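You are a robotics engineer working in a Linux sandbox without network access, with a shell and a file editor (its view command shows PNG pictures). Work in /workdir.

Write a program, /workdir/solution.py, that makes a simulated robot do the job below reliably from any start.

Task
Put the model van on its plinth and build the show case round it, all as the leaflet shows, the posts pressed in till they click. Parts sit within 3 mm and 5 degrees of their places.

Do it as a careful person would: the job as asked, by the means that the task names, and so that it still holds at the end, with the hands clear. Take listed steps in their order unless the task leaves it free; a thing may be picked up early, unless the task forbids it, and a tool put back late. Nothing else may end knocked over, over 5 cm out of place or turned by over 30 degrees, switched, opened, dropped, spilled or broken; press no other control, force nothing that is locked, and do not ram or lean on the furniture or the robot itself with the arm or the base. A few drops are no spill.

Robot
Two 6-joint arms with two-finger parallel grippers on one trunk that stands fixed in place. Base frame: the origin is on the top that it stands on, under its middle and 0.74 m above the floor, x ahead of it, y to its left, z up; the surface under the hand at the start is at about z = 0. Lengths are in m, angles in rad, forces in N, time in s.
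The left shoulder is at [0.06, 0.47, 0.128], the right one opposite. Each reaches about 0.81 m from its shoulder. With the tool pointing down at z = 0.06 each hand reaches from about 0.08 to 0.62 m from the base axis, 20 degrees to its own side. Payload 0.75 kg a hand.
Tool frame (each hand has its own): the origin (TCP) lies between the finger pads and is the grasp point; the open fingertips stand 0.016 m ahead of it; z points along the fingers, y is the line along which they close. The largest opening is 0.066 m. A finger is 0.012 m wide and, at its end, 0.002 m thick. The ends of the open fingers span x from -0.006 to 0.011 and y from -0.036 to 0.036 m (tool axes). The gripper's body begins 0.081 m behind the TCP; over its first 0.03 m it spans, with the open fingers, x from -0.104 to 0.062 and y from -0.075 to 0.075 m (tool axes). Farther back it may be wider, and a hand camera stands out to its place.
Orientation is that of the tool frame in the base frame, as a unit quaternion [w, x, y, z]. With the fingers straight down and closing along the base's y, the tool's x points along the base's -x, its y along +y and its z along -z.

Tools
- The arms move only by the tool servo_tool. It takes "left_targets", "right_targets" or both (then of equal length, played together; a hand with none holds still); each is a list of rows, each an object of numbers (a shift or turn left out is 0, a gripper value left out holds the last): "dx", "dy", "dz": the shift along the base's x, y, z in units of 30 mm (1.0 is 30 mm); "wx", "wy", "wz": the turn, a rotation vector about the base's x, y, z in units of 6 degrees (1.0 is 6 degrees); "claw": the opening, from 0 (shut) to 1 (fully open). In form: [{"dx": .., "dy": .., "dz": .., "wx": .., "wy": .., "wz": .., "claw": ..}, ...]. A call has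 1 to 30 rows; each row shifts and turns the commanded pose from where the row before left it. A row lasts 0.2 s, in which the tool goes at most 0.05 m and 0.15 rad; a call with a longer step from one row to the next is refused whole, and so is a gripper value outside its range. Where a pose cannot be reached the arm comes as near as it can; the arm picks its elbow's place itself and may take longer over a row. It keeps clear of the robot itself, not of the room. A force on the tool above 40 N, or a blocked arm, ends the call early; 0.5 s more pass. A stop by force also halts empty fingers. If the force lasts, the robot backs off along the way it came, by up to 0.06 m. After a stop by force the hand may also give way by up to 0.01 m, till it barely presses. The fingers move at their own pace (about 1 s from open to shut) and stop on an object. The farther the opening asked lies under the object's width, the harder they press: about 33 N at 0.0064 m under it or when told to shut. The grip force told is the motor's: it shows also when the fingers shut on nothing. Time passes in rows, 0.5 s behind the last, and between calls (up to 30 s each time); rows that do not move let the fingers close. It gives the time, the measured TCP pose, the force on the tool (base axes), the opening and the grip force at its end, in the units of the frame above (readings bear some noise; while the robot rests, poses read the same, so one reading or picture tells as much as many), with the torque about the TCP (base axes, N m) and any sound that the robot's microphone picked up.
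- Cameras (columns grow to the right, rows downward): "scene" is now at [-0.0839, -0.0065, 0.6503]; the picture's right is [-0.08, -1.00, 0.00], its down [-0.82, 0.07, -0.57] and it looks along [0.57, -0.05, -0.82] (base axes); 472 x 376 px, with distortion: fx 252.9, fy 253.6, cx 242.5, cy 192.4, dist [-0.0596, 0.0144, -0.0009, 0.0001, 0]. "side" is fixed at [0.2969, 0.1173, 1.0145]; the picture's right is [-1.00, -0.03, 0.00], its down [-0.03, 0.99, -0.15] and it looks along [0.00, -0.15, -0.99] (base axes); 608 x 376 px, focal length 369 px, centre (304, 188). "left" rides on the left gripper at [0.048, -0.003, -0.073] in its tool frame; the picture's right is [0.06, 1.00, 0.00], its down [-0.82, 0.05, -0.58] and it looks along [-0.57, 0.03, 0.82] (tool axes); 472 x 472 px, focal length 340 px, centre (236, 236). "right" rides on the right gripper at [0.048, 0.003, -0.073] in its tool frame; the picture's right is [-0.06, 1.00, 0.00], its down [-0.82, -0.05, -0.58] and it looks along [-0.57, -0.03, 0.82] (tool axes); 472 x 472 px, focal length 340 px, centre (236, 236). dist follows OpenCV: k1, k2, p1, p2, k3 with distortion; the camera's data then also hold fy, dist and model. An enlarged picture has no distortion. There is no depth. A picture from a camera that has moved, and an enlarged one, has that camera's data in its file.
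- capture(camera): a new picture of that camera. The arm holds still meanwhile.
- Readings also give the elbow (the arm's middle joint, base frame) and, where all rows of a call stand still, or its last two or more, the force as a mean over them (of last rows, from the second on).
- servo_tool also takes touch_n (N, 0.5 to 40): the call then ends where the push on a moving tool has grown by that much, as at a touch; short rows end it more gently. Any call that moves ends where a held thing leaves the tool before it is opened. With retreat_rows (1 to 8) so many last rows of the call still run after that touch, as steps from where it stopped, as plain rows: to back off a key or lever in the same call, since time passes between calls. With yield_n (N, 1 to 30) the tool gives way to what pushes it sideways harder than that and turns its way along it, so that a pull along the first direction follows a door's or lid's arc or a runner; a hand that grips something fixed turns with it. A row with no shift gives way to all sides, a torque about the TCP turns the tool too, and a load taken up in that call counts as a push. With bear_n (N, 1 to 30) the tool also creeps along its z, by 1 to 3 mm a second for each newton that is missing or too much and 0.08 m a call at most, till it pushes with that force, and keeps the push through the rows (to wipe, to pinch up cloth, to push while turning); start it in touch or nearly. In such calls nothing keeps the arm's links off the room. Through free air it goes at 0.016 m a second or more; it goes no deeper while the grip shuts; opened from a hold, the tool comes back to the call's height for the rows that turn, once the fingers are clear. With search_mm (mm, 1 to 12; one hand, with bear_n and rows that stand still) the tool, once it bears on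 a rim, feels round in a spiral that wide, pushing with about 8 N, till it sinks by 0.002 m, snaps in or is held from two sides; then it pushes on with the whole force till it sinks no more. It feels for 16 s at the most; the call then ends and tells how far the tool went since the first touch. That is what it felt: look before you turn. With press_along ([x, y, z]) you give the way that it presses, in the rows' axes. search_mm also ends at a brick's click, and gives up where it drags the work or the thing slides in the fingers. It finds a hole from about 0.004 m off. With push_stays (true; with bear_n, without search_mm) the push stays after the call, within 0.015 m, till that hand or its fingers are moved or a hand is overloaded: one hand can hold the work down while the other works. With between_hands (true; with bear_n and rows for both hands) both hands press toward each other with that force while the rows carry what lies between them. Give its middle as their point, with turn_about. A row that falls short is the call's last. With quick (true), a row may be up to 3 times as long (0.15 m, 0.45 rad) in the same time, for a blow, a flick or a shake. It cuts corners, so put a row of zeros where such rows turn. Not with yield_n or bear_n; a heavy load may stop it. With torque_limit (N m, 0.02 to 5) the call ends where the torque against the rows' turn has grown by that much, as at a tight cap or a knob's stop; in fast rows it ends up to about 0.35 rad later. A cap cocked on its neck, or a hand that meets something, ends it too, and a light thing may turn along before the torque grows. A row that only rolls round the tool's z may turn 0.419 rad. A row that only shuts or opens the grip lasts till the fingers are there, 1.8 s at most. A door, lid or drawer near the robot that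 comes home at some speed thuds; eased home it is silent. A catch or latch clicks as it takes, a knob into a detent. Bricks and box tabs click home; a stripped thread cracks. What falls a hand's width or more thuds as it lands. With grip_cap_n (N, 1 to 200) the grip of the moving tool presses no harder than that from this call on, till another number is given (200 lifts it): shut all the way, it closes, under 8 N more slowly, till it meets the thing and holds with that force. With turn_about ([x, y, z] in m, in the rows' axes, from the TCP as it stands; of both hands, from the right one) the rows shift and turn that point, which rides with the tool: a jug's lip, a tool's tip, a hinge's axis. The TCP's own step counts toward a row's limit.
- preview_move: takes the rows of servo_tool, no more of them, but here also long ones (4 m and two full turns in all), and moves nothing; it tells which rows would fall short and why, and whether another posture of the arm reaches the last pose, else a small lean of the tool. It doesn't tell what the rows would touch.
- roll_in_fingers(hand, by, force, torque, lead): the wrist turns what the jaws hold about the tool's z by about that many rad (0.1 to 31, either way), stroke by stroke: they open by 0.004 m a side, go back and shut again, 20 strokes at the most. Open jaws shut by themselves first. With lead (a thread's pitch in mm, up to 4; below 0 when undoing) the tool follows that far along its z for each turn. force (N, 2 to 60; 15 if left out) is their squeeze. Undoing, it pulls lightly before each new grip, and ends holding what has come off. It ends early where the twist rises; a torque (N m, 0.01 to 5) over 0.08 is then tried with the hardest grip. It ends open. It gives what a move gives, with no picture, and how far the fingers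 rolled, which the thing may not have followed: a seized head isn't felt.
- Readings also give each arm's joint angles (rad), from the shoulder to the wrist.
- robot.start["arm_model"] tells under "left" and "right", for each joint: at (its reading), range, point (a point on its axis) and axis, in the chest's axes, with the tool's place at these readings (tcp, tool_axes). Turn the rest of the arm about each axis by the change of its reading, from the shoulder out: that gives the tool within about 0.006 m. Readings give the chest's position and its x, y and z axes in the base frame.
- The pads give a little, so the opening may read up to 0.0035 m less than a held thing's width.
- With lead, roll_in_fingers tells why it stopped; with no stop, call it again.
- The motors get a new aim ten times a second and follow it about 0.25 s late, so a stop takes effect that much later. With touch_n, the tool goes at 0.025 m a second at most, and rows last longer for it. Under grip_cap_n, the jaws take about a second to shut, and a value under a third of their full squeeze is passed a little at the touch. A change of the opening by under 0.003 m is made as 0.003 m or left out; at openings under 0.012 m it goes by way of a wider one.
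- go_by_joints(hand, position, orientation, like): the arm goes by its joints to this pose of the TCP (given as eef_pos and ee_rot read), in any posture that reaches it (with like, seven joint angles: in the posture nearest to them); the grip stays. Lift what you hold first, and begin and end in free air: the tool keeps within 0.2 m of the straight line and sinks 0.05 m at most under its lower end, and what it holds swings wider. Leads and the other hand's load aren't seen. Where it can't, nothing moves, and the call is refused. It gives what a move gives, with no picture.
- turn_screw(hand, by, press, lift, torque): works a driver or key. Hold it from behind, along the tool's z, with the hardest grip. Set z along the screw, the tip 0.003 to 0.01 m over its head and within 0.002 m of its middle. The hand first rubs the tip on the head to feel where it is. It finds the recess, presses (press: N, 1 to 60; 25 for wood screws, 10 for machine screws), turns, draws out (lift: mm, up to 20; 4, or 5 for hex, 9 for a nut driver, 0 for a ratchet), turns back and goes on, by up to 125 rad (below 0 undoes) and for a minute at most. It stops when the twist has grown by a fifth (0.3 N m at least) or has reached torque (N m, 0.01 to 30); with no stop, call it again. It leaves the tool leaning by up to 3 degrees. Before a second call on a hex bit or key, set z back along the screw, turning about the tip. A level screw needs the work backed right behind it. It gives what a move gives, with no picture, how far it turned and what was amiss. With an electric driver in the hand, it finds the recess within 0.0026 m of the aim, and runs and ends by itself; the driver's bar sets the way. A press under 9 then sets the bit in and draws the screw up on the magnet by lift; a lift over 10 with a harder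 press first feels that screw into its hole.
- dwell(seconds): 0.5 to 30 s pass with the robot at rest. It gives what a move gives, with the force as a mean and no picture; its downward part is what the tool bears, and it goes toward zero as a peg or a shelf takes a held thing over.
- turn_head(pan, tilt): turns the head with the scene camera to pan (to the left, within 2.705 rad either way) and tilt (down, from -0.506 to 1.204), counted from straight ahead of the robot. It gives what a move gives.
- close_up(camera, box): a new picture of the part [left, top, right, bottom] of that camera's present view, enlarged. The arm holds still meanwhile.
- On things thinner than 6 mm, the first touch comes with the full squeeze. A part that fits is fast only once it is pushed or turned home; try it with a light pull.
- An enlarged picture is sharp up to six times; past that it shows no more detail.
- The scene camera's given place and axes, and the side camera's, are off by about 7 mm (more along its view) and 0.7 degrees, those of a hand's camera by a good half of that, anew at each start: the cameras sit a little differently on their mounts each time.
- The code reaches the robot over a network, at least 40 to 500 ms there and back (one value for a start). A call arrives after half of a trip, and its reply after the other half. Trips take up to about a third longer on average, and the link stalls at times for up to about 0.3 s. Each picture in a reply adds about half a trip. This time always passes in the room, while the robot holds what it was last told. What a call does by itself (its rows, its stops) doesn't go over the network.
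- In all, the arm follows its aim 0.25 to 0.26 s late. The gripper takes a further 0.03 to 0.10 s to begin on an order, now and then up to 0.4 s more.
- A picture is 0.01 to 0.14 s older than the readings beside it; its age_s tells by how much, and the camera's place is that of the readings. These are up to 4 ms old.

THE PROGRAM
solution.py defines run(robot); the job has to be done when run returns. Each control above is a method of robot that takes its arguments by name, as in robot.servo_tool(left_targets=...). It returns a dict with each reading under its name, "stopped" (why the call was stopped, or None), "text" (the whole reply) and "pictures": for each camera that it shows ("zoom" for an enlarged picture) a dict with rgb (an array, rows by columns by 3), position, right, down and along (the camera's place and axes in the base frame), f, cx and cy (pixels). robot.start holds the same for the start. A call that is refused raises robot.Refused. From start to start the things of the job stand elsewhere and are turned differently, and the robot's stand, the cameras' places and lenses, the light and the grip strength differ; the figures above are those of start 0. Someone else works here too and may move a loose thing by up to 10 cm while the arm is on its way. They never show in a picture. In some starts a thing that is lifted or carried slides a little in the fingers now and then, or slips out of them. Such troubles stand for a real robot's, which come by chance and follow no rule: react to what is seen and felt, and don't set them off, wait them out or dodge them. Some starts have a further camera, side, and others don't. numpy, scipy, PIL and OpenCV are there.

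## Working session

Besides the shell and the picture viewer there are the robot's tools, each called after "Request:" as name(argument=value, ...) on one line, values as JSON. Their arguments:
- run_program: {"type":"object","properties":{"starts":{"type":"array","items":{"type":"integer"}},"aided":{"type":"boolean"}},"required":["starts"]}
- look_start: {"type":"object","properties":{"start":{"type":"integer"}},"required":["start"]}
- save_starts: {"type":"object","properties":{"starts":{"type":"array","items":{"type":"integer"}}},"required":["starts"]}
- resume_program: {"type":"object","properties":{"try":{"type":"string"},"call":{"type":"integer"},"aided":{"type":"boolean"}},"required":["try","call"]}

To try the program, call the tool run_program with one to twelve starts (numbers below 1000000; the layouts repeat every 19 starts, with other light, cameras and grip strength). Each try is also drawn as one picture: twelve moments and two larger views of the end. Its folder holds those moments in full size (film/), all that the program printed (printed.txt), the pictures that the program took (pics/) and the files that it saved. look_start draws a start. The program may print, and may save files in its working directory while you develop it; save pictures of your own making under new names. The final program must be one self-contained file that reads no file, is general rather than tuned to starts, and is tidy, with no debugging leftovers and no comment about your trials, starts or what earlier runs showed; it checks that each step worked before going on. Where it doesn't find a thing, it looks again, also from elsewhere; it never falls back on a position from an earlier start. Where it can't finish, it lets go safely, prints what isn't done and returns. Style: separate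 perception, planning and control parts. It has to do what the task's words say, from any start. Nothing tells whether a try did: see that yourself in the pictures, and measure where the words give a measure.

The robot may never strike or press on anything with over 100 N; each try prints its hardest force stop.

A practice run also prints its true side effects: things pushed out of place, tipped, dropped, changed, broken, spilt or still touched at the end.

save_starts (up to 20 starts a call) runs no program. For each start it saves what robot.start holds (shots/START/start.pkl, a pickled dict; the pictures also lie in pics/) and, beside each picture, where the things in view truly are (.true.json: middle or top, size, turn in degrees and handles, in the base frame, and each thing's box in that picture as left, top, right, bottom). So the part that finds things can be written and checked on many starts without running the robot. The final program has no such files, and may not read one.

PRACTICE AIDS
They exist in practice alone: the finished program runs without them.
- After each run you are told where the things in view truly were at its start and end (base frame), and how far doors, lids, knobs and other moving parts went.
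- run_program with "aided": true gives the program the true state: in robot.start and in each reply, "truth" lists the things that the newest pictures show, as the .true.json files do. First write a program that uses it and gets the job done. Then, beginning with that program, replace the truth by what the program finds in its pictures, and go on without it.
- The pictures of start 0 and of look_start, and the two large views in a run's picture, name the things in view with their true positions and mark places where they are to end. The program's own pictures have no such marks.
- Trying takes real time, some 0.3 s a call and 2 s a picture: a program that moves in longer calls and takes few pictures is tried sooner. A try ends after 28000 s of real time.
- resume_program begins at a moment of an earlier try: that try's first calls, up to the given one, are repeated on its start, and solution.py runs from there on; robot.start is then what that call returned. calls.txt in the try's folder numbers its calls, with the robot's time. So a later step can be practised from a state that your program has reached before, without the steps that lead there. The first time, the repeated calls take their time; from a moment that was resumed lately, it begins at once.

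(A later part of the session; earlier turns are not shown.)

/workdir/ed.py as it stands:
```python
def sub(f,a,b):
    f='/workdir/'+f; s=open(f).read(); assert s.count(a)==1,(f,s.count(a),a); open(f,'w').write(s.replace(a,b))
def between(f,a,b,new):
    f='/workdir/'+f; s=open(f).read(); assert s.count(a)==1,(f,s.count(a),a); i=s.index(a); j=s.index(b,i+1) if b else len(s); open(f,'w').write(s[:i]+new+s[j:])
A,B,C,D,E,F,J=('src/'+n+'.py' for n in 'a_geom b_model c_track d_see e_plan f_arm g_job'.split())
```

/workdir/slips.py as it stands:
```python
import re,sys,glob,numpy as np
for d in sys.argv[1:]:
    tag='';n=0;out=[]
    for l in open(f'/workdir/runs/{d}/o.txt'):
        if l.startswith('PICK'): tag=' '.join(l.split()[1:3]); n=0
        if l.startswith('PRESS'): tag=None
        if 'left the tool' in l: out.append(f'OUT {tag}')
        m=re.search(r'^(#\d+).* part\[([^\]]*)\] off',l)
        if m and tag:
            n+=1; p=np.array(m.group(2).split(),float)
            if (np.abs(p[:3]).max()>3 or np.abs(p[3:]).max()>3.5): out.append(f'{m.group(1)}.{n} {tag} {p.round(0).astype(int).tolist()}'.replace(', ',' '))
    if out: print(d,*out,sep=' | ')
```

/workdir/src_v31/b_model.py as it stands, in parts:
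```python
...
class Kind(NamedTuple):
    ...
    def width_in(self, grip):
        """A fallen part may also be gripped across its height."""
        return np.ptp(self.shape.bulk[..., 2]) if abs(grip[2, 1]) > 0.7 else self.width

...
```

Request:
run_program(starts=[121,122,123,124,125,126,127,128,129,130,131,132])

```text
start 121: the program ran to its end; ended at 1281 s after 1017 calls; force stops 0; side effects: none; picture: runs/031_start121/film.png
truly, at the start (base frame, m): model van middle [0.46, -0.07, 0.032], turned -87.0 degrees; long pane middle [0.368, -0.306, 0.04], turned -90.0 degrees; short pane middle [0.28, -0.248, 0.04], turned -90.0 degrees; long pane middle [0.453, -0.306, 0.04], turned -90.0 degrees; short pane middle [0.28, -0.37, 0.04], turned -90.0 degrees; case lid middle [0.263, 0.254, 0.023], turned -63.0 degrees; corner post middle [0.428, 0.241, 0.045], turned -90.0 degrees; corner post middle [0.428, 0.191, 0.045], turned -90.0 degrees; corner post middle [0.428, 0.141, 0.045], turned -90.0 degrees; corner post middle [0.428, 0.091, 0.045], turned -90.0 degrees; model plinth middle [0.338, -0.07, 0.018], turned -90.0 degrees; case board middle [0.358, -0.07, 0.011], turned -90.0 degrees; case leaflet middle [0.623, -0.067, 0.133], turned -90.0 degrees; polishing cloth middle [0.315, 0.457, 0.019], its own corners [[0.46, 0.417, 0.001], [0.338, 0.406, 0.001], [0.221, 0.558, 0.018], [0.314, 0.42, 0.042]], 23% lying open
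truly, at the end (base frame, m): model van middle [0.339, -0.068, 0.049], turned -90.0 degrees; long pane middle [0.383, -0.068, 0.059], turned -90.0 degrees; short pane middle [0.338, 0.011, 0.059], turned 0.0 degrees; long pane middle [0.293, -0.068, 0.059], turned -90.0 degrees; short pane middle [0.338, -0.148, 0.059], turned -180.0 degrees; case lid middle [0.338, -0.068, 0.099], turned -90.0 degrees; corner post middle [0.293, -0.149, 0.054], turned -90.0 degrees; corner post middle [0.293, 0.011, 0.054], turned -90.0 degrees; corner post middle [0.383, 0.011, 0.054], turned -90.0 degrees; corner post middle [0.383, -0.149, 0.054], turned -90.0 degrees; polishing cloth middle [0.315, 0.457, 0.019], its own corners [[0.46, 0.417, 0.001], [0.338, 0.406, 0.001], [0.221, 0.558, 0.018], [0.314, 0.42, 0.042]], 23% lying open; orange t-shirt middle [0.531, -0.551, 0.044], its own corners (two of the hem, then the upper outer ends) [[0.523, -0.458, 0.003], [0.549, -0.562, 0.002], [0.402, -0.471, 0.012], [0.59, -0.483, 0.001]], the middle of its top edge [0.499, -0.662, 0.005], 12% lying open
The show case is built.

start 122: the program ran to its end; ended at 1439 s after 1049 calls; force stops 0; side effects: none; picture: runs/031_start122/film.png
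truly, at the start (base frame, m): model van middle [0.448, -0.06, 0.032], turned 96.0 degrees; long pane middle [0.368, -0.256, 0.04], turned -90.0 degrees; short pane middle [0.28, -0.198, 0.04], turned -90.0 degrees; long pane middle [0.453, -0.256, 0.04], turned -90.0 degrees; short pane middle [0.28, -0.32, 0.04], turned -90.0 degrees; case lid middle [0.235, 0.227, 0.023], turned -153.0 degrees; corner post middle [0.428, 0.291, 0.045], turned -90.0 degrees; corner post middle [0.428, 0.241, 0.045], turned -90.0 degrees; corner post middle [0.428, 0.191, 0.045], turned -90.0 degrees; corner post middle [0.428, 0.141, 0.045], turned -90.0 degrees; model plinth middle [0.338, -0.02, 0.018], turned -90.0 degrees; case board middle [0.358, -0.02, 0.011], turned -90.0 degrees; case leaflet middle [0.63, -0.1, 0.133], turned -92.0 degrees; polishing cloth middle [0.315, 0.507, 0.019], its own corners [[0.46, 0.467, 0.001], [0.338, 0.456, 0.001], [0.221, 0.608, 0.018], [0.314, 0.47, 0.042]], 23% lying open
truly, at the end (base frame, m): model van middle [0.337, -0.019, 0.049], turned -90.0 degrees; long pane middle [0.382, -0.019, 0.059], turned -90.0 degrees; short pane middle [0.337, -0.099, 0.059], turned 180.0 degrees; long pane middle [0.292, -0.019, 0.059], turned -90.0 degrees; short pane middle [0.338, 0.06, 0.059], turned 180.0 degrees; case lid middle [0.336, -0.02, 0.099], turned -90.0 degrees; corner post middle [0.382, -0.1, 0.054], turned -90.0 degrees; corner post middle [0.292, 0.06, 0.054], turned -90.0 degrees; corner post middle [0.382, 0.06, 0.054], turned -90.0 degrees; corner post middle [0.292, -0.1, 0.054], turned -90.0 degrees; polishing cloth middle [0.315, 0.507, 0.019], its own corners [[0.46, 0.467, 0.001], [0.338, 0.456, 0.001], [0.221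, 0.608, 0.018], [0.314, 0.47, 0.042]], 23% lying open; orange t-shirt middle [0.531, -0.501, 0.044], its own corners (two of the hem, then the upper outer ends) [[0.523, -0.408, 0.003], [0.549, -0.512, 0.002], [0.402, -0.421, 0.012], [0.59, -0.433, 0.001]], the middle of its top edge [0.499, -0.612, 0.005], 12% lying open
The show case is built.

start 123: the program ran to its end; ended at 1399 s after 1149 calls; force stops 0; side effects: none; picture: runs/031_start123/film.png
truly, at the start (base frame, m): model van middle [0.453, -0.019, 0.032], turned 73.0 degrees; long pane middle [0.368, -0.206, 0.04], turned -90.0 degrees; short pane middle [0.28, -0.148, 0.04], turned -90.0 degrees; long pane middle [0.453, -0.206, 0.04], turned -90.0 degrees; short pane middle [0.28, -0.27, 0.04], turned -90.0 degrees; case lid middle [0.268, 0.227, 0.023], turned 5.0 degrees; corner post middle [0.428, 0.341, 0.045], turned -90.0 degrees; corner post middle [0.428, 0.291, 0.045], turned -90.0 degrees; corner post middle [0.428, 0.241, 0.045], turned -90.0 degrees; corner post middle [0.428, 0.191, 0.045], turned -90.0 degrees; model plinth middle [0.338, 0.03, 0.018], turned -90.0 degrees; case board middle [0.358, 0.03, 0.011], turned -90.0 degrees; case leaflet middle [0.633, 0.03, 0.133], turned -90.0 degrees; polishing cloth middle [0.315, 0.557, 0.019], its own corners [[0.46, 0.517, 0.001], [0.338, 0.506, 0.001], [0.221, 0.658, 0.018], [0.314, 0.519, 0.042]], 23% lying open
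truly, at the end (base frame, m): model van middle [0.338, 0.032, 0.049], turned -90.0 degrees; long pane middle [0.293, 0.031, 0.059], turned -90.0 degrees; short pane middle [0.338, 0.11, 0.059], turned 0.0 degrees; long pane middle [0.382, 0.03, 0.059], turned -90.0 degrees; short pane middle [0.338, -0.05, 0.059], turned -180.0 degrees; case lid middle [0.338, 0.03, 0.099], turned -90.0 degrees; corner post middle [0.382, 0.11, 0.054], turned -90.0 degrees; corner post middle [0.292, 0.11, 0.054], turned -90.0 degrees; corner post middle [0.292, -0.05, 0.054], turned -91.0 degrees; corner post middle [0.382, -0.05, 0.054], turned -90.0 degrees; polishing cloth middle [0.315, 0.557, 0.019], its own corners [[0.46, 0.517, 0.001], [0.338, 0.506, 0.001], [0.221, 0.658, 0.018], [0.314, 0.519, 0.042]], 23% lying open; orange t-shirt middle [0.531, -0.452, 0.044], its own corners (two of the hem, then the upper outer ends) [[0.523, -0.358, 0.003], [0.549, -0.462, 0.002], [0.402, -0.371, 0.012], [0.59, -0.383, 0.001]], the middle of its top edge [0.499, -0.562, 0.005], 12% lying open
lid: it slipped out of the fingers; looking again
The show case is built.

start 124: the program ran to its end; ended at 1056 s after 1039 calls; force stops 0; side effects: none; picture: runs/031_start124/film.png
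truly, at the start (base frame, m): model van middle [0.442, -0.074, 0.032], turned -82.0 degrees; long pane middle [0.368, -0.256, 0.04], turned -90.0 degrees; short pane middle [0.28, -0.198, 0.04], turned -90.0 degrees; long pane middle [0.453, -0.256, 0.04], turned -90.0 degrees; short pane middle [0.28, -0.32, 0.04], turned -90.0 degrees; case lid middle [0.229, 0.248, 0.023], turned 45.0 degrees; corner post middle [0.428, 0.291, 0.045], turned -90.0 degrees; corner post middle [0.428, 0.241, 0.045], turned -90.0 degrees; corner post middle [0.428, 0.191, 0.045], turned -90.0 degrees; corner post middle [0.428, 0.141, 0.045], turned -90.0 degrees; model plinth middle [0.338, -0.02, 0.018], turned -90.0 degrees; case board middle [0.358, -0.02, 0.011], turned -90.0 degrees; case leaflet middle [0.631, -0.054, 0.133], turned -90.0 degrees
truly, at the end (base frame, m): model van middle [0.338, -0.019, 0.049], turned -90.0 degrees; long pane middle [0.382, -0.019, 0.059], turned -90.0 degrees; short pane middle [0.338, -0.099, 0.059], turned -180.0 degrees; long pane middle [0.292, -0.019, 0.059], turned -90.0 degrees; short pane middle [0.337, 0.06, 0.059], turned -180.0 degrees; case lid middle [0.337, -0.02, 0.099], turned 90.0 degrees; corner post middle [0.382, -0.1, 0.054], turned -90.0 degrees; corner post middle [0.292, 0.06, 0.054], turned -90.0 degrees; corner post middle [0.382, 0.06, 0.054], turned -90.0 degrees; corner post middle [0.292, -0.1, 0.054], turned -90.0 degrees; polishing cloth middle [0.315, 0.507, 0.019], its own corners [[0.46, 0.467, 0.001], [0.338, 0.456, 0.001], [0.221, 0.608, 0.018], [0.314, 0.469, 0.042]], 23% lying open; orange t-shirt middle [0.531, -0.502, 0.044], its own corners (two of the hem, then the upper outer ends) [[0.523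, -0.408, 0.003], [0.549, -0.512, 0.002], [0.402, -0.421, 0.012], [0.59, -0.433, 0.001]], the middle of its top edge [0.499, -0.612, 0.005], 12% lying open
The show case is built.

start 125: the program ran to its end; ended at 1549 s after 1089 calls; force stops 0; side effects: none; picture: runs/031_start125/film.png
truly, at the start (base frame, m): model van middle [0.46, -0.02, 0.032], turned -87.0 degrees; long pane middle [0.368, -0.256, 0.04], turned -90.0 degrees; short pane middle [0.28, -0.198, 0.04], turned -90.0 degrees; long pane middle [0.453, -0.256, 0.04], turned -90.0 degrees; short pane middle [0.28, -0.32, 0.04], turned -90.0 degrees; case lid middle [0.236, 0.192, 0.023], turned -131.0 degrees; corner post middle [0.428, 0.291, 0.045], turned -90.0 degrees; corner post middle [0.428, 0.241, 0.045], turned -90.0 degrees; corner post middle [0.428, 0.191, 0.045], turned -90.0 degrees; corner post middle [0.428, 0.141, 0.045], turned -90.0 degrees; model plinth middle [0.338, -0.02, 0.018], turned -90.0 degrees; case board middle [0.358, -0.02, 0.011], turned -90.0 degrees; case leaflet middle [0.624, -0.13, 0.133], turned -92.0 degrees; polishing cloth middle [0.315, 0.507, 0.019], its own corners [[0.46, 0.467, 0.001], [0.338, 0.456, 0.001], [0.221, 0.608, 0.018], [0.314, 0.469, 0.042]], 23% lying open
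truly, at the end (base frame, m): model van middle [0.339, -0.019, 0.049], turned -90.0 degrees; long pane middle [0.383, -0.019, 0.059], turned -90.0 degrees; short pane middle [0.338, -0.099, 0.059], turned -180.0 degrees; long pane middle [0.293, -0.019, 0.059], turned -90.0 degrees; short pane middle [0.338, 0.06, 0.059], turned -179.0 degrees; case lid middle [0.339, -0.021, 0.099], turned -90.0 degrees; corner post middle [0.383, -0.1, 0.054], turned -90.0 degrees; corner post middle [0.293, 0.06, 0.054], turned -90.0 degrees; corner post middle [0.383, 0.06, 0.054], turned -90.0 degrees; corner post middle [0.293, -0.1, 0.054], turned -90.0 degrees; polishing cloth middle [0.315, 0.507, 0.019], its own corners [[0.46, 0.467, 0.001], [0.338, 0.456, 0.001], [0.221, 0.608, 0.018], [0.314, 0.469, 0.042]], 23% lying open; orange t-shirt middle [0.531, -0.502, 0.044], its own corners (two of the hem, then the upper outer ends) [[0.523, -0.408, 0.003], [0.549, -0.512, 0.002], [0.402, -0.421, 0.012], [0.59, -0.433, 0.001]], the middle of its top edge [0.499, -0.612, 0.005], 12% lying open; case leaflet middle [0.624, -0.13, 0.133], turned -92.0 degrees
The show case is built.

start 126: the program ran to its end; ended at 980 s after 1016 calls; force stops 0; side effects: none; picture: runs/031_start126/film.png
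truly, at the start (base frame, m): model van middle [0.46, -0.07, 0.032], turned -87.0 degrees; long pane middle [0.368, -0.306, 0.04], turned -90.0 degrees; short pane middle [0.28, -0.248, 0.04], turned -90.0 degrees; long pane middle [0.453, -0.306, 0.04], turned -90.0 degrees; short pane middle [0.28, -0.37, 0.04], turned -90.0 degrees; case lid middle [0.244, 0.177, 0.023], turned 117.0 degrees; corner post middle [0.428, 0.241, 0.045], turned -90.0 degrees; corner post middle [0.428, 0.191, 0.045], turned -90.0 degrees; corner post middle [0.428, 0.141, 0.045], turned -90.0 degrees; corner post middle [0.428, 0.091, 0.045], turned -90.0 degrees; model plinth middle [0.338, -0.07, 0.018], turned -90.0 degrees; case board middle [0.358, -0.07, 0.011], turned -90.0 degrees; case leaflet middle [0.616, -0.053, 0.133], turned -90.0 degrees
truly, at the end (base frame, m): model van middle [0.338, -0.07, 0.049], turned -90.0 degrees; long pane middle [0.383, -0.069, 0.059], turned -90.0 degrees; short pane middle [0.337, 0.011, 0.059], turned 0.0 degrees; long pane middle [0.292, -0.069, 0.059], turned -90.0 degrees; short pane middle [0.338, -0.149, 0.059], turned -180.0 degrees; case lid middle [0.338, -0.07, 0.099], turned 90.0 degrees; corner post middle [0.293, -0.15, 0.054], turned -90.0 degrees; corner post middle [0.292, 0.01, 0.054], turned -90.0 degrees; corner post middle [0.382, 0.011, 0.054], turned -90.0 degrees; corner post middle [0.383, -0.149, 0.054], turned -90.0 degrees; polishing cloth middle [0.315, 0.457, 0.019], its own corners [[0.46, 0.417, 0.001], [0.338, 0.406, 0.001], [0.221, 0.558, 0.018], [0.314, 0.42, 0.042]], 23% lying open; orange t-shirt middle [0.531, -0.551, 0.044], its own corners (two of the hem, then the upper outer ends) [[0.523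, -0.458, 0.003], [0.549, -0.562, 0.002], [0.402, -0.471, 0.012], [0.59, -0.483, 0.001]], the middle of its top edge [0.499, -0.662, 0.005], 12% lying open
lid: it is lost from sight; looking again
The show case is built.

start 127: the program ran to its end; ended at 1032 s after 1024 calls; force stops 0; side effects: none; picture: runs/031_start127/film.png
truly, at the start (base frame, m): model van middle [0.46, -0.02, 0.032], turned -87.0 degrees; long pane middle [0.368, -0.256, 0.04], turned -90.0 degrees; short pane middle [0.28, -0.198, 0.04], turned -90.0 degrees; long pane middle [0.453, -0.256, 0.04], turned -90.0 degrees; short pane middle [0.28, -0.32, 0.04], turned -90.0 degrees; case lid middle [0.268, 0.256, 0.023], turned -91.0 degrees; corner post middle [0.428, 0.291, 0.045], turned -90.0 degrees; corner post middle [0.428, 0.241, 0.045], turned -90.0 degrees; corner post middle [0.428, 0.191, 0.045], turned -90.0 degrees; corner post middle [0.428, 0.141, 0.045], turned -90.0 degrees; model plinth middle [0.338, -0.02, 0.018], turned -90.0 degrees; case board middle [0.358, -0.02, 0.011], turned -90.0 degrees; case leaflet middle [0.625, -0.032, 0.133], turned -92.0 degrees; polishing cloth middle [0.315, 0.507, 0.019], its own corners [[0.46, 0.467, 0.001], [0.338, 0.456, 0.001], [0.221, 0.608, 0.018], [0.314, 0.469, 0.042]], 23% lying open; orange t-shirt middle [0.531, -0.502, 0.044], its own corners (two of the hem, then the upper outer ends) [[0.523, -0.408, 0.003], [0.549, -0.512, 0.002], [0.402, -0.421, 0.012], [0.59, -0.433, 0.001]], the middle of its top edge [0.499, -0.612, 0.005], 12% lying open
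truly, at the end (base frame, m): model van middle [0.336, -0.018, 0.049], turned -90.0 degrees; long pane middle [0.382, -0.019, 0.059], turned -90.0 degrees; short pane middle [0.337, -0.098, 0.059], turned -180.0 degrees; long pane middle [0.292, -0.019, 0.059], turned -90.0 degrees; short pane middle [0.337, 0.061, 0.059], turned -180.0 degrees; case lid middle [0.337, -0.02, 0.099], turned -90.0 degrees; corner post middle [0.382, -0.099, 0.054], turned -90.0 degrees; corner post middle [0.381, 0.061, 0.054], turned -90.0 degrees; corner post middle [0.291, 0.061, 0.054], turned -90.0 degrees; corner post middle [0.292, -0.099, 0.054], turned -89.0 degrees; polishing cloth middle [0.315, 0.507, 0.019], its own corners [[0.46, 0.467, 0.001], [0.338, 0.456, 0.001], [0.221, 0.608, 0.018], [0.314, 0.469, 0.042]], 23% lying open; orange t-shirt middle [0.531, -0.502, 0.044], its own corners (two of the hem, then the upper outer ends) [[0.523, -0.408, 0.003], [0.549, -0.512, 0.002], [0.402, -0.421, 0.012], [0.59, -0.433, 0.001]], the middle of its top edge [0.499, -0.612, 0.005], 12% lying open
The show case is built.

start 128: the program ran to its end; ended at 1116 s after 1029 calls; force stops 0; side effects: none; picture: runs/031_start128/film.png
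truly, at the start (base frame, m): model van middle [0.46, -0.02, 0.032], turned -87.0 degrees; long pane middle [0.368, -0.256, 0.04], turned -90.0 degrees; short pane middle [0.28, -0.198, 0.04], turned -90.0 degrees; long pane middle [0.453, -0.256, 0.04], turned -90.0 degrees; short pane middle [0.28, -0.32, 0.04], turned -90.0 degrees; case lid middle [0.265, 0.233, 0.023], turned 148.0 degrees; corner post middle [0.428, 0.291, 0.045], turned -90.0 degrees; corner post middle [0.428, 0.241, 0.045], turned -90.0 degrees; corner post middle [0.428, 0.191, 0.045], turned -90.0 degrees; corner post middle [0.428, 0.141, 0.045], turned -90.0 degrees; model plinth middle [0.338, -0.02, 0.018], turned -90.0 degrees; case board middle [0.358, -0.02, 0.011], turned -90.0 degrees; case leaflet middle [0.633, -0.02, 0.133], turned -90.0 degrees; polishing cloth middle [0.315, 0.507, 0.019], its own corners [[0.46, 0.467, 0.001], [0.338, 0.456, 0.001], [0.221, 0.608, 0.018], [0.314, 0.47, 0.042]], 23% lying open
truly, at the end (base frame, m): model van middle [0.338, -0.019, 0.049], turned -90.0 degrees; long pane middle [0.382, -0.019, 0.059], turned -90.0 degrees; short pane middle [0.338, -0.099, 0.059], turned -180.0 degrees; long pane middle [0.292, -0.02, 0.059], turned -90.0 degrees; short pane middle [0.337, 0.06, 0.059], turned -179.0 degrees; case lid middle [0.336, -0.02, 0.099], turned 90.0 degrees; corner post middle [0.383, -0.099, 0.054], turned -90.0 degrees; corner post middle [0.382, 0.061, 0.054], turned -90.0 degrees; corner post middle [0.292, 0.06, 0.054], turned -90.0 degrees; corner post middle [0.293, -0.1, 0.054], turned -90.0 degrees; polishing cloth middle [0.315, 0.507, 0.019], its own corners [[0.46, 0.467, 0.001], [0.338, 0.456, 0.001], [0.221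, 0.608, 0.018], [0.314, 0.47, 0.042]], 23% lying open; orange t-shirt middle [0.531, -0.501, 0.044], its own corners (two of the hem, then the upper outer ends) [[0.523, -0.408, 0.003], [0.549, -0.512, 0.002], [0.402, -0.421, 0.012], [0.59, -0.433, 0.001]], the middle of its top edge [0.499, -0.612, 0.005], 12% lying open
The show case is built.

start 129: the program ran to its end; ended at 1188 s after 1007 calls; force stops 0; side effects: none; picture: runs/031_start129/film.png
truly, at the start (base frame, m): model van middle [0.46, -0.02, 0.032], turned -87.0 degrees; long pane middle [0.368, -0.256, 0.04], turned -90.0 degrees; short pane middle [0.28, -0.198, 0.04], turned -90.0 degrees; long pane middle [0.453, -0.256, 0.04], turned -90.0 degrees; short pane middle [0.28, -0.32, 0.04], turned -90.0 degrees; case lid middle [0.277, 0.195, 0.023], turned -86.0 degrees; corner post middle [0.428, 0.291, 0.045], turned -90.0 degrees; corner post middle [0.428, 0.241, 0.045], turned -90.0 degrees; corner post middle [0.428, 0.191, 0.045], turned -90.0 degrees; corner post middle [0.428, 0.141, 0.045], turned -90.0 degrees; model plinth middle [0.338, -0.02, 0.018], turned -90.0 degrees; case board middle [0.358, -0.02, 0.011], turned -90.0 degrees; case leaflet middle [0.63, -0.025, 0.133], turned -89.0 degrees; polishing cloth middle [0.315, 0.507, 0.019], its own corners [[0.46, 0.467, 0.001], [0.338, 0.456, 0.001], [0.221, 0.608, 0.018], [0.314, 0.47, 0.042]], 23% lying open
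truly, at the end (base frame, m): model van middle [0.339, -0.019, 0.049], turned -90.0 degrees; long pane middle [0.383, -0.019, 0.059], turned -90.0 degrees; short pane middle [0.338, -0.099, 0.059], turned -180.0 degrees; long pane middle [0.293, -0.019, 0.059], turned -90.0 degrees; short pane middle [0.338, 0.061, 0.059], turned -180.0 degrees; case lid middle [0.339, -0.02, 0.099], turned -90.0 degrees; corner post middle [0.383, -0.099, 0.054], turned -90.0 degrees; corner post middle [0.383, 0.061, 0.054], turned -90.0 degrees; corner post middle [0.293, 0.061, 0.054], turned -89.0 degrees; corner post middle [0.293, -0.099, 0.054], turned -90.0 degrees; polishing cloth middle [0.315, 0.507, 0.019], its own corners [[0.46, 0.467, 0.001], [0.338, 0.456, 0.001], [0.221, 0.608, 0.018], [0.314, 0.47, 0.042]], 23% lying open; orange t-shirt middle [0.531, -0.501, 0.044], its own corners (two of the hem, then the upper outer ends) [[0.523, -0.408, 0.003], [0.549, -0.512, 0.002], [0.402, -0.421, 0.012], [0.59, -0.433, 0.001]], the middle of its top edge [0.499, -0.612, 0.005], 12% lying open; model plinth middle [0.338, -0.019, 0.018], turned -90.0 degrees
The show case is built.

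start 130: the program ran to its end; ended at 1373 s after 1097 calls; force stops 0; side effects: none; picture: runs/031_start130/film.png
truly, at the start (base frame, m): model van middle [0.498, -0.003, 0.028], turned -92.0 degrees; long pane middle [0.368, -0.256, 0.04], turned -90.0 degrees; short pane middle [0.28, -0.198, 0.04], turned -90.0 degrees; long pane middle [0.453, -0.256, 0.04], turned -90.0 degrees; short pane middle [0.28, -0.32, 0.04], turned -90.0 degrees; case lid middle [0.306, 0.252, 0.023], turned 100.0 degrees; corner post middle [0.428, 0.291, 0.045], turned -90.0 degrees; corner post middle [0.428, 0.241, 0.045], turned -90.0 degrees; corner post middle [0.428, 0.191, 0.045], turned -90.0 degrees; corner post middle [0.428, 0.141, 0.045], turned -90.0 degrees; model plinth middle [0.338, -0.02, 0.018], turned -90.0 degrees; case board middle [0.358, -0.02, 0.011], turned -90.0 degrees; case leaflet middle [0.634, -0.011, 0.133], turned -90.0 degrees; orange t-shirt middle [0.531, -0.501, 0.044], its own corners (two of the hem, then the upper outer ends) [[0.523, -0.408, 0.003], [0.549, -0.512, 0.002], [0.402, -0.421, 0.012], [0.59, -0.433, 0.001]], the middle of its top edge [0.499, -0.612, 0.005], 12% lying open; polishing cloth middle [0.315, 0.507, 0.019], its own corners [[0.46, 0.467, 0.001], [0.338, 0.456, 0.001], [0.221, 0.608, 0.018], [0.314, 0.47, 0.042]], 23% lying open
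truly, at the end (base frame, m): model van middle [0.338, -0.019, 0.049], turned -90.0 degrees; long pane middle [0.383, -0.019, 0.059], turned -90.0 degrees; short pane middle [0.338, -0.1, 0.059], turned 180.0 degrees; long pane middle [0.293, -0.019, 0.059], turned -90.0 degrees; short pane middle [0.339, 0.061, 0.059], turned -180.0 degrees; case lid middle [0.339, -0.02, 0.099], turned 90.0 degrees; corner post middle [0.383, -0.1, 0.054], turned -90.0 degrees; corner post middle [0.383, 0.06, 0.054], turned -90.0 degrees; corner post middle [0.293, 0.06, 0.054], turned -90.0 degrees; corner post middle [0.293, -0.1, 0.054], turned -90.0 degrees; polishing cloth middle [0.315, 0.507, 0.019], its own corners [[0.46, 0.467, 0.001], [0.338, 0.456, 0.001], [0.221, 0.608, 0.018], [0.314, 0.47, 0.042]], 23% lying open; orange t-shirt middle [0.531, -0.501, 0.044], its own corners (two of the hem, then the upper outer ends) [[0.523, -0.408, 0.003], [0.549, -0.512, 0.002], [0.402, -0.421, 0.012], [0.59, -0.433, 0.001]], the middle of its top edge [0.499, -0.612, 0.005], 12% lying open; model plinth middle [0.338, -0.02, 0.018], turned -90.0 degrees
van: it is lost from sight; looking again
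van: it is lost from sight; looking again
The show case is built.

start 131: the program ran to its end; ended at 1535 s after 1130 calls; force stops 0; side effects: none; picture: runs/031_start131/film.png
truly, at the start (base frame, m): model van middle [0.462, -0.038, 0.032], turned 63.0 degrees; long pane middle [0.368, -0.256, 0.04], turned -90.0 degrees; short pane middle [0.28, -0.198, 0.04], turned -90.0 degrees; long pane middle [0.453, -0.256, 0.04], turned -90.0 degrees; short pane middle [0.28, -0.32, 0.04], turned -90.0 degrees; case lid middle [0.26, 0.244, 0.023], turned 38.0 degrees; corner post middle [0.428, 0.291, 0.045], turned -90.0 degrees; corner post middle [0.428, 0.241, 0.045], turned -90.0 degrees; corner post middle [0.428, 0.191, 0.045], turned -90.0 degrees; corner post middle [0.428, 0.141, 0.045], turned -90.0 degrees; model plinth middle [0.338, -0.02, 0.018], turned -90.0 degrees; case board middle [0.358, -0.02, 0.011], turned -90.0 degrees; case leaflet middle [0.631, 0.009, 0.133], turned -91.0 degrees; polishing cloth middle [0.315, 0.507, 0.019], its own corners [[0.46, 0.467, 0.001], [0.338, 0.456, 0.001], [0.221, 0.608, 0.018], [0.314, 0.47, 0.042]], 23% lying open
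truly, at the end (base frame, m): model van middle [0.336, -0.019, 0.049], turned -90.0 degrees; long pane middle [0.382, -0.02, 0.059], turned -90.0 degrees; short pane middle [0.337, -0.099, 0.059], turned 180.0 degrees; long pane middle [0.292, -0.019, 0.059], turned -90.0 degrees; short pane middle [0.337, 0.06, 0.059], turned 180.0 degrees; case lid middle [0.337, -0.021, 0.099], turned 90.0 degrees; corner post middle [0.381, -0.1, 0.054], turned -90.0 degrees; corner post middle [0.382, 0.06, 0.054], turned -90.0 degrees; corner post middle [0.292, 0.06, 0.054], turned -90.0 degrees; corner post middle [0.291, -0.1, 0.054], turned -90.0 degrees; polishing cloth middle [0.315, 0.507, 0.019], its own corners [[0.46, 0.467, 0.001], [0.338, 0.456, 0.001], [0.221, 0.608, 0.018], [0.314, 0.47, 0.042]], 23% lying open; orange t-shirt middle [0.531, -0.501, 0.044], its own corners (two of the hem, then the upper outer ends) [[0.523, -0.408, 0.003], [0.549, -0.512, 0.002], [0.402, -0.421, 0.012], [0.59, -0.433, 0.001]], the middle of its top edge [0.499, -0.612, 0.005], 12% lying open; model plinth middle [0.337, -0.02, 0.018], turned -90.0 degrees
The show case is built.

start 132: the program crashed; ended at 1048 s after 931 calls; force stops 0; side effects: none; picture: runs/031_start132/film.png
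truly, at the start (base frame, m): model van middle [0.48, -0.054, 0.032], turned -91.0 degrees; long pane middle [0.368, -0.256, 0.04], turned -90.0 degrees; short pane middle [0.28, -0.198, 0.04], turned -90.0 degrees; long pane middle [0.453, -0.256, 0.04], turned -90.0 degrees; short pane middle [0.28, -0.32, 0.04], turned -90.0 degrees; case lid middle [0.296, 0.252, 0.023], turned -105.0 degrees; corner post middle [0.428, 0.291, 0.045], turned -90.0 degrees; corner post middle [0.428, 0.241, 0.045], turned -90.0 degrees; corner post middle [0.428, 0.191, 0.045], turned -90.0 degrees; corner post middle [0.428, 0.141, 0.045], turned -90.0 degrees; model plinth middle [0.338, -0.02, 0.018], turned -90.0 degrees; case board middle [0.358, -0.02, 0.011], turned -90.0 degrees; case leaflet middle [0.633, -0.02, 0.133], turned -90.0 degrees; polishing cloth middle [0.315, 0.507, 0.019], its own corners [[0.46, 0.467, 0.001], [0.338, 0.456, 0.001], [0.221, 0.608, 0.018], [0.314, 0.469, 0.042]], 23% lying open
truly, at the end (base frame, m): model van middle [0.337, -0.02, 0.049], turned -90.0 degrees; long pane middle [0.382, -0.02, 0.059], turned -90.0 degrees; short pane middle [0.337, -0.099, 0.059], turned -180.0 degrees; long pane middle [0.292, -0.019, 0.059], turned -90.0 degrees; short pane middle [0.337, 0.061, 0.059], turned -180.0 degrees; case lid middle [0.287, 0.203, 0.023], turned -105.0 degrees; corner post middle [0.382, -0.099, 0.054], turned -90.0 degrees; corner post middle [0.382, 0.061, 0.054], turned -90.0 degrees; corner post middle [0.292, 0.06, 0.054], turned -90.0 degrees; corner post middle [0.292, -0.1, 0.054], turned -90.0 degrees; polishing cloth middle [0.315, 0.507, 0.019], its own corners [[0.46, 0.467, 0.001], [0.338, 0.456, 0.001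], [0.221, 0.608, 0.018], [0.314, 0.469, 0.042]], 23% lying open; model plinth middle [0.337, -0.019, 0.018], turned -90.0 degrees; case board middle [0.357, -0.02, 0.011], turned -90.0 degrees; orange t-shirt middle [0.531, -0.502, 0.044], its own corners (two of the hem, then the upper outer ends) [[0.523, -0.408, 0.003], [0.549, -0.512, 0.002], [0.402, -0.421, 0.012], [0.59, -0.433, 0.001]], the middle of its top edge [0.499, -0.612, 0.005], 12% lying open; case leaflet middle [0.633, -0.02, 0.133], turned -90.0 degrees
lid: it isn't where it was; looking again
Traceback (most recent call last):
  File "<string>", line 118, in run
  File "solution.py", line 1891, in run
    builder.build()
    ~~~~~~~~~~~~~^^
  File "solution.py", line 1695, in build
    self.recover()
    ~~~~~~~~~~~~^^
  File "<string>", line 106, in new
  File "solution.py", line 1755, in recover
    if hand.holds(part) and transfer.setbacks == 1:
       ~~~~~~~~~~^^^^^^
  File "solution.py", line 889, in holds
    width = part.kind.width_in(part.grip)
  File "solution.py", line 378, in width_in
    return np.ptp(self.shape.bulk[..., 2]) if abs(grip[2, 1]) > 0.7 else self.width
                                                  ~~~~^^^^^^
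TypeError: 'NoneType' object is not subscriptable
```

```bash
cd /workdir && cat > /tmp/e1.py <<'EOF'
from ed import *
sub(D,'''        width = part.kind.width_in(part.grip)
        return part.parent is self and abs''','''        if part.parent is not self:
            return False
        width = part.kind.width_in(part.grip)
        return abs''')
EOF
PYTHONPATH=. python /tmp/e1.py; grep -vE '^ c' runs/031_start130/o.txt | sed -n 1,32p | cut -c1-210; echo; grep -vE '^ c' runs/031_start126/o.txt | tail -16 | cut -c1-210; python slips.py 031_start1{21..32}
```

```text
#1 find_board True .97/160 .99/1683 [-328.72 16.93 -12.63 0.15 0.39 0.14] 0.8s
#2 find_leaflet None .74/165 [199.64 8.59 -0.61 -0.01 -1 0.02] 0.2s
#3 find van True .69/159 .73/157 [155.54 18.16 3.5 0.14 12.88 -1.84] 1.2s
#4 find lid True 1.00/338 1.00/339 [-32.73 271.24 9.91 -0.01 -0.01 10.11] 0.8s
#5 find_fingers None 1.00/89 1.00/89 1.00/89 1.00/89 1.00/89 1.00/89 1.00/89 1.00/89 1.00/89 [44.16 -0.31 -74.36 -28.12 -26.58 83.7] 0.5s
#6 look t=22 False [l.99/350] l[-9.7 2.6 13.5 -0.8 1.5 -0.9]
#7 find_fingers None 1.00/85 1.00/85 1.00/85 1.00/85 1.00/85 1.00/85 1.00/85 1.00/85 1.00/85 [49.57 2.9 -78.1 -27.09 -28.53 90.38] 0.3s
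#8 look t=25 False [r.97/460] r[-15.9 0.8 6.8 -4.2 1.8 1.8]
== saved survey at call 19
PICK van right cost 2.8 from [156 18 4] toolz [0 0.5 -0.87]
#9 look t=33 True [r.92/86 *.99/131] r[2 0.8 -2.1 -0.5 -0.4 0.1] part[-0.5 -0.1 0.4 0.2 -1.2 -0.3]
#10 look t=37 True [r.99/59 *.90/97(2:3)] r[-0.4 -0.1 0.2 0 0 -0.1] part[-0.1 0.2 0.4 -0.1 0.2 -0.2]
#11 look t=65 True [B1.00/261 P.98/105 r.63/54 l.88/451 *.72/456(5:11)] r[0.1 0 0.3 -0.2 0.3 0.4] bd[-0.1 -0.2 0] pl[0 0.2 0] part[-0.7 -2.2 -0.8 2.7 -1.2 -1.1] off[6.7 2.7 53.2 3.2 -4.5 1]
#12 look t=84 False [B1.00/258 P.97/98 r.96/77 l.89/304 *.61/527(4:11)!] r[-0.3 0.8 0.8 0.3 -0.1 0.1] bd[-0.1 -0.2 0] pl[-0.1 0.2 0] part[0 0 0 0 0 -0] off[-0.3 1.1 7.4 0.4 -0.4 0]
TROUBLE in put it is lost from sight
TROUBLE in install it is lost from sight
RECOVER
#13 look t=106 True [B1.00/329 P1.00/171 r.91/27 l1.00/160 *.82/282(6:11)] r[0.4 -0.3 0.4 -0.1 -0.1 -0.3] bd[-0.1 -0.2 0] pl[0 0.2 0] part[0.8 -0.2 0.3 0.5 0.3 -0.7]
#14 look t=120 False [B1.00/260 P.97/106 r1.00/76 l.87/439 *.60/581(8:11)!] r[-0.6 -1.2 -0.3 -0.2 0 0.1] bd[-0.1 -0.2 0] pl[0 0.3 0] part[0 0 0 0 0 -0] off[-1.6 -1.6 24.9 -0.4 0.2 0.8]
TROUBLE in put it is lost from sight
TROUBLE in install it is lost from sight
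RECOVER
#15 look t=136 True [B1.00/309 P1.00/177 r.94/36 l.99/181 *.72/332(1:11)] r[0.5 0.7 -0.1 0.1 0 -0.1] bd[-0.1 -0.2 0] pl[-0.1 0.2 0] part[-0.7 0.1 -0.4 0.2 -0.6 -0.4] off[0.6 0.8 28.4 0.6 -0.3 0]
#16 look t=150 True [B1.00/306 P1.00/186 r1.00/34 l1.00/188 *.68/365(2:11)] r[-0.5 -0.1 -0.4 0 0.1 0] bd[-0.1 -0.2 0] pl[-0.2 0.2 0] part[0.3 -0.4 -0.3 0.4 -0.3 -0.3] off[0.8 -0.1 12.2 0.1 -0.4 0]
#17 look t=177 True [B1.00/304 P1.00/192 r.97/41 l1.00/208 *.78/389(1:11)] r[0.1 -0.1 0.3 0 -0.1 0] bd[-0.1 -0.2 0] pl[0 0.2 0] part[-0.2 -0.5 -0.5 1.6 0.1 -0.7] off[2 0.4 2 -0.1 -1.8 -0.4]
#18 look t=202 True [B1.00/330 P1.00/192 l.98/348 r.95/115 *.79/408(4:5)] l[0.2 -0.1 0.2 0 0 0] bd[-0.1 -0.2 0] pl[0 0.2 0] part[-0.2 0.1 -0.6 0 0.7 -0.1] off[1.8 0.5 1.3 -0.1 -1.1 -0.5]
AUDIT
== saved audit at call 137
PICK van right cost 3.0 from [157 18 5] toolz [0 0.5 -0.87]
#19 look t=215 True [r.95/60 *.87/200(1:3)] r[2.9 0.2 0.1 0.6 -0.4 -0.7] part[0 0 0.1 -0.3 -0.1 0]
#20 look t=220 True [r1.00/0 *.82/166(3:3)] r[-0.3 0.1 -1.2 0.1 -0.2 0.1] part[-0.1 -0.1 0.2 -0.2 0.6 0.1]
#21 look t=247 True [B1.00/266 P.99/105 r1.00/134 l.84/468 *.81/591(5:11)] r[-0.7 -0.2 -0.5 0.1 -0.4 0.1] bd[-0.1 -0.2 0] pl[0 0.2 0] part[0.6 2.7 1.2 -1.5 0.1 -0.7] off[4.7 3.2 49.8 1.6 -3.7 0.7]

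#85 look t=870 True [l1.00/137 *.87/309(1:3)] l[0.6 0.7 -2.3 0.4 0.2 0.4] part[-0.1 0.3 0.3 0 -0.1 0.2]
#86 look t=873 True [l1.00/126 *.86/295(3:3)] l[-0.3 -0.1 0.5 0 0 0] part[1.2 -0.2 -0.7 -0.2 -0.5 -0.7]
#87 look t=893 False [B1.00/362 P.96/86 l.00/0 r.97/411 *.65/603(10:11)!] l[-0.6 -0.4 1.3 -0.1 -0.1 0] bd[-0.5 0.1 0.1] pl[-0.2 0.2 -0.1] part[0 0 0 0 0 -0] off[-0.3 -6.3 29.8 -0.9 0.6 -0.7]
TROUBLE in put it is lost from sight
TROUBLE in install it is lost from sight
RECOVER
#88 look t=906 True [B1.00/424 P.99/115 l1.00/64 r1.00/313 *.69/493(3:11)] l[-2.2 0.2 -0.5 0.1 0 -0.3] bd[-0.5 0.1 0.1] pl[-0.3 0.2 0] part[-0.6 -0.4 -0.5 0.1 0.1 -1.4]
#89 look t=917 True [B1.00/365 P1.00/64(2:2) l.00/0 r.97/441 *.79/574(7:11)] l[2.5 0.9 -0.2 0.1 -0.1 0.2] bd[-0.5 0.1 0.1] pl[0 0.3 -0.1] part[0.9 -0.1 -1.4 -0.1 0.2 -0.1] off[-1.4 0.6 17.3 0.8 0.7 -0.1]
#90 look t=940 True [B1.00/368 l.00/0 r.99/404 *.83/566(7:11)] l[0.1 0.1 -0.2 0 0 0] bd[-0.6 0.1 0.1] pl[0 0.3 -0.1] part[-0.1 -0.2 0 0.1 0 0] off[-0.7 1.3 7.5 0.4 0.5 0.2]
#91 look t=951 True [B1.00/367 P1.00/53 l.00/0 r.97/358 *.83/567(3:11)] l[-0.2 0.1 0.2 0.1 0 0] bd[-0.6 0.1 0.1] pl[0 0.3 -0.1] part[0.1 0 -0.1 -0.1 0.3 -0.1] off[0.7 -0.3 0.2 0.1 -0.2 0.1]
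#92 look t=969 True [B1.00/362 P1.00/64 l1.00/98 r.98/390 *.85/884(3:4)] l[0 -0.6 0.2 -0.2 0.1 0.1] bd[-0.6 0.1 0.1] pl[0 0.3 -0.1] part[-0.2 0.4 0 0 0 0.1] off[0.5 0 0.2 0.1 -0.1 0.2]
END lid True t=969 [0.5 0 0.2 0.1 -0.1 0.2]
== saved done at call 1010
AUDIT
#93 look t=979 True [B1.00/495 P1.00/64 l.99/255 r.97/397 *.82/875(2:4)] l[0.2 -0.3 0.2 -0.1 -0.1 0] bd[-0.5 0.1 0.1] pl[-0.1 0.3 -0.1] part[0 -0.2 0 0.1 0.1 0]
== saved audit at call 1016
031_start122 | #68.1 short pane [0 0 5 0 0 0]
031_start123 | OUT lid left
031_start124 | #75.1 long pane [1 0 7 0 0 0] | #78.4 long pane [0 0 4 0 0 0]
031_start127 | #64.1 short pane [2 0 5 0 5 0]
031_start131 | #12.2 van right [2 0 6 0 1 0] | #80.1 short pane [1 0 6 0 1 0] | #81.2 short pane [0 0 7 0 0 0]
```

```bash
cd /workdir && cat lk.py; ls runs/031_start130/L01[1-6]*; python - <<'EOF'
import cv2,numpy as np,glob
a=[cv2.imread(f) for f in [glob.glob('/workdir/runs/031_start130/L011*')[0],glob.glob('/workdir/runs/031_start126/L089*')[0]]]
cv2.imwrite('/tmp/a.png',np.vstack([i[:,:1416] for i in a]))
EOF
```

```text
"""lk.py DIR ids... : runs recorded looks again with the present sources (overlays in rp/)."""
import sys,os,pickle,build
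d=os.path.abspath(sys.argv[1]); ids=eval('['+sys.argv[2]+']') if len(sys.argv)>2 else None
os.makedirs('/workdir/lk',exist_ok=True); os.system('rm -f /workdir/lk/*'); os.chdir('/workdir/lk')
G={'__name__':'s'}; exec(build.source()+open('/workdir/dbg.py').read(),G)
start=pickle.load(open((sys.argv[3] if len(sys.argv)>3 else d)+'/rec.pkl','rb')) if len(sys.argv)<=3 else pickle.load(open('/workdir/'+sys.argv[3]+'/rec.pkl','rb'))
class R:
    Refused=Exception
    def dwell(s,seconds): return b.link.reading
    def close_up(s,camera,box): return {'pictures':{'zoom':s.pics[0] if len(s.pics)==1 else s.pics.pop(0)},'text':''}
R.start=start; f=open(d+'/looks.pkl','rb'); r=R(); b=G['Builder'](r)
while True:
    try: L=pickle.load(f)
    except EOFError: break
    if ids and L['id'] not in ids: continue
    st=pickle.loads(L['state']); b.link.reading=st['reading']; b.link.tools=st['tools']; G['restore'](b,st); r.pics=list(L['pics']); G['NLOOK'][0]=L['id']-1
    H={h.side:h for h in b.hands}
    b.eyes.look([H[s] for s in L['hands']],None if L['part'] is None else b.bench.parts[L['part']],*L['a'],**L['k'])
print(open('o.txt').read())
runs/031_start130/L011_van.jpg
runs/031_start130/L012_van.jpg
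runs/031_start130/L013_van.jpg
runs/031_start130/L014_van.jpg
runs/031_start130/L015_van.jpg
runs/031_start130/L016_van.jpg
```

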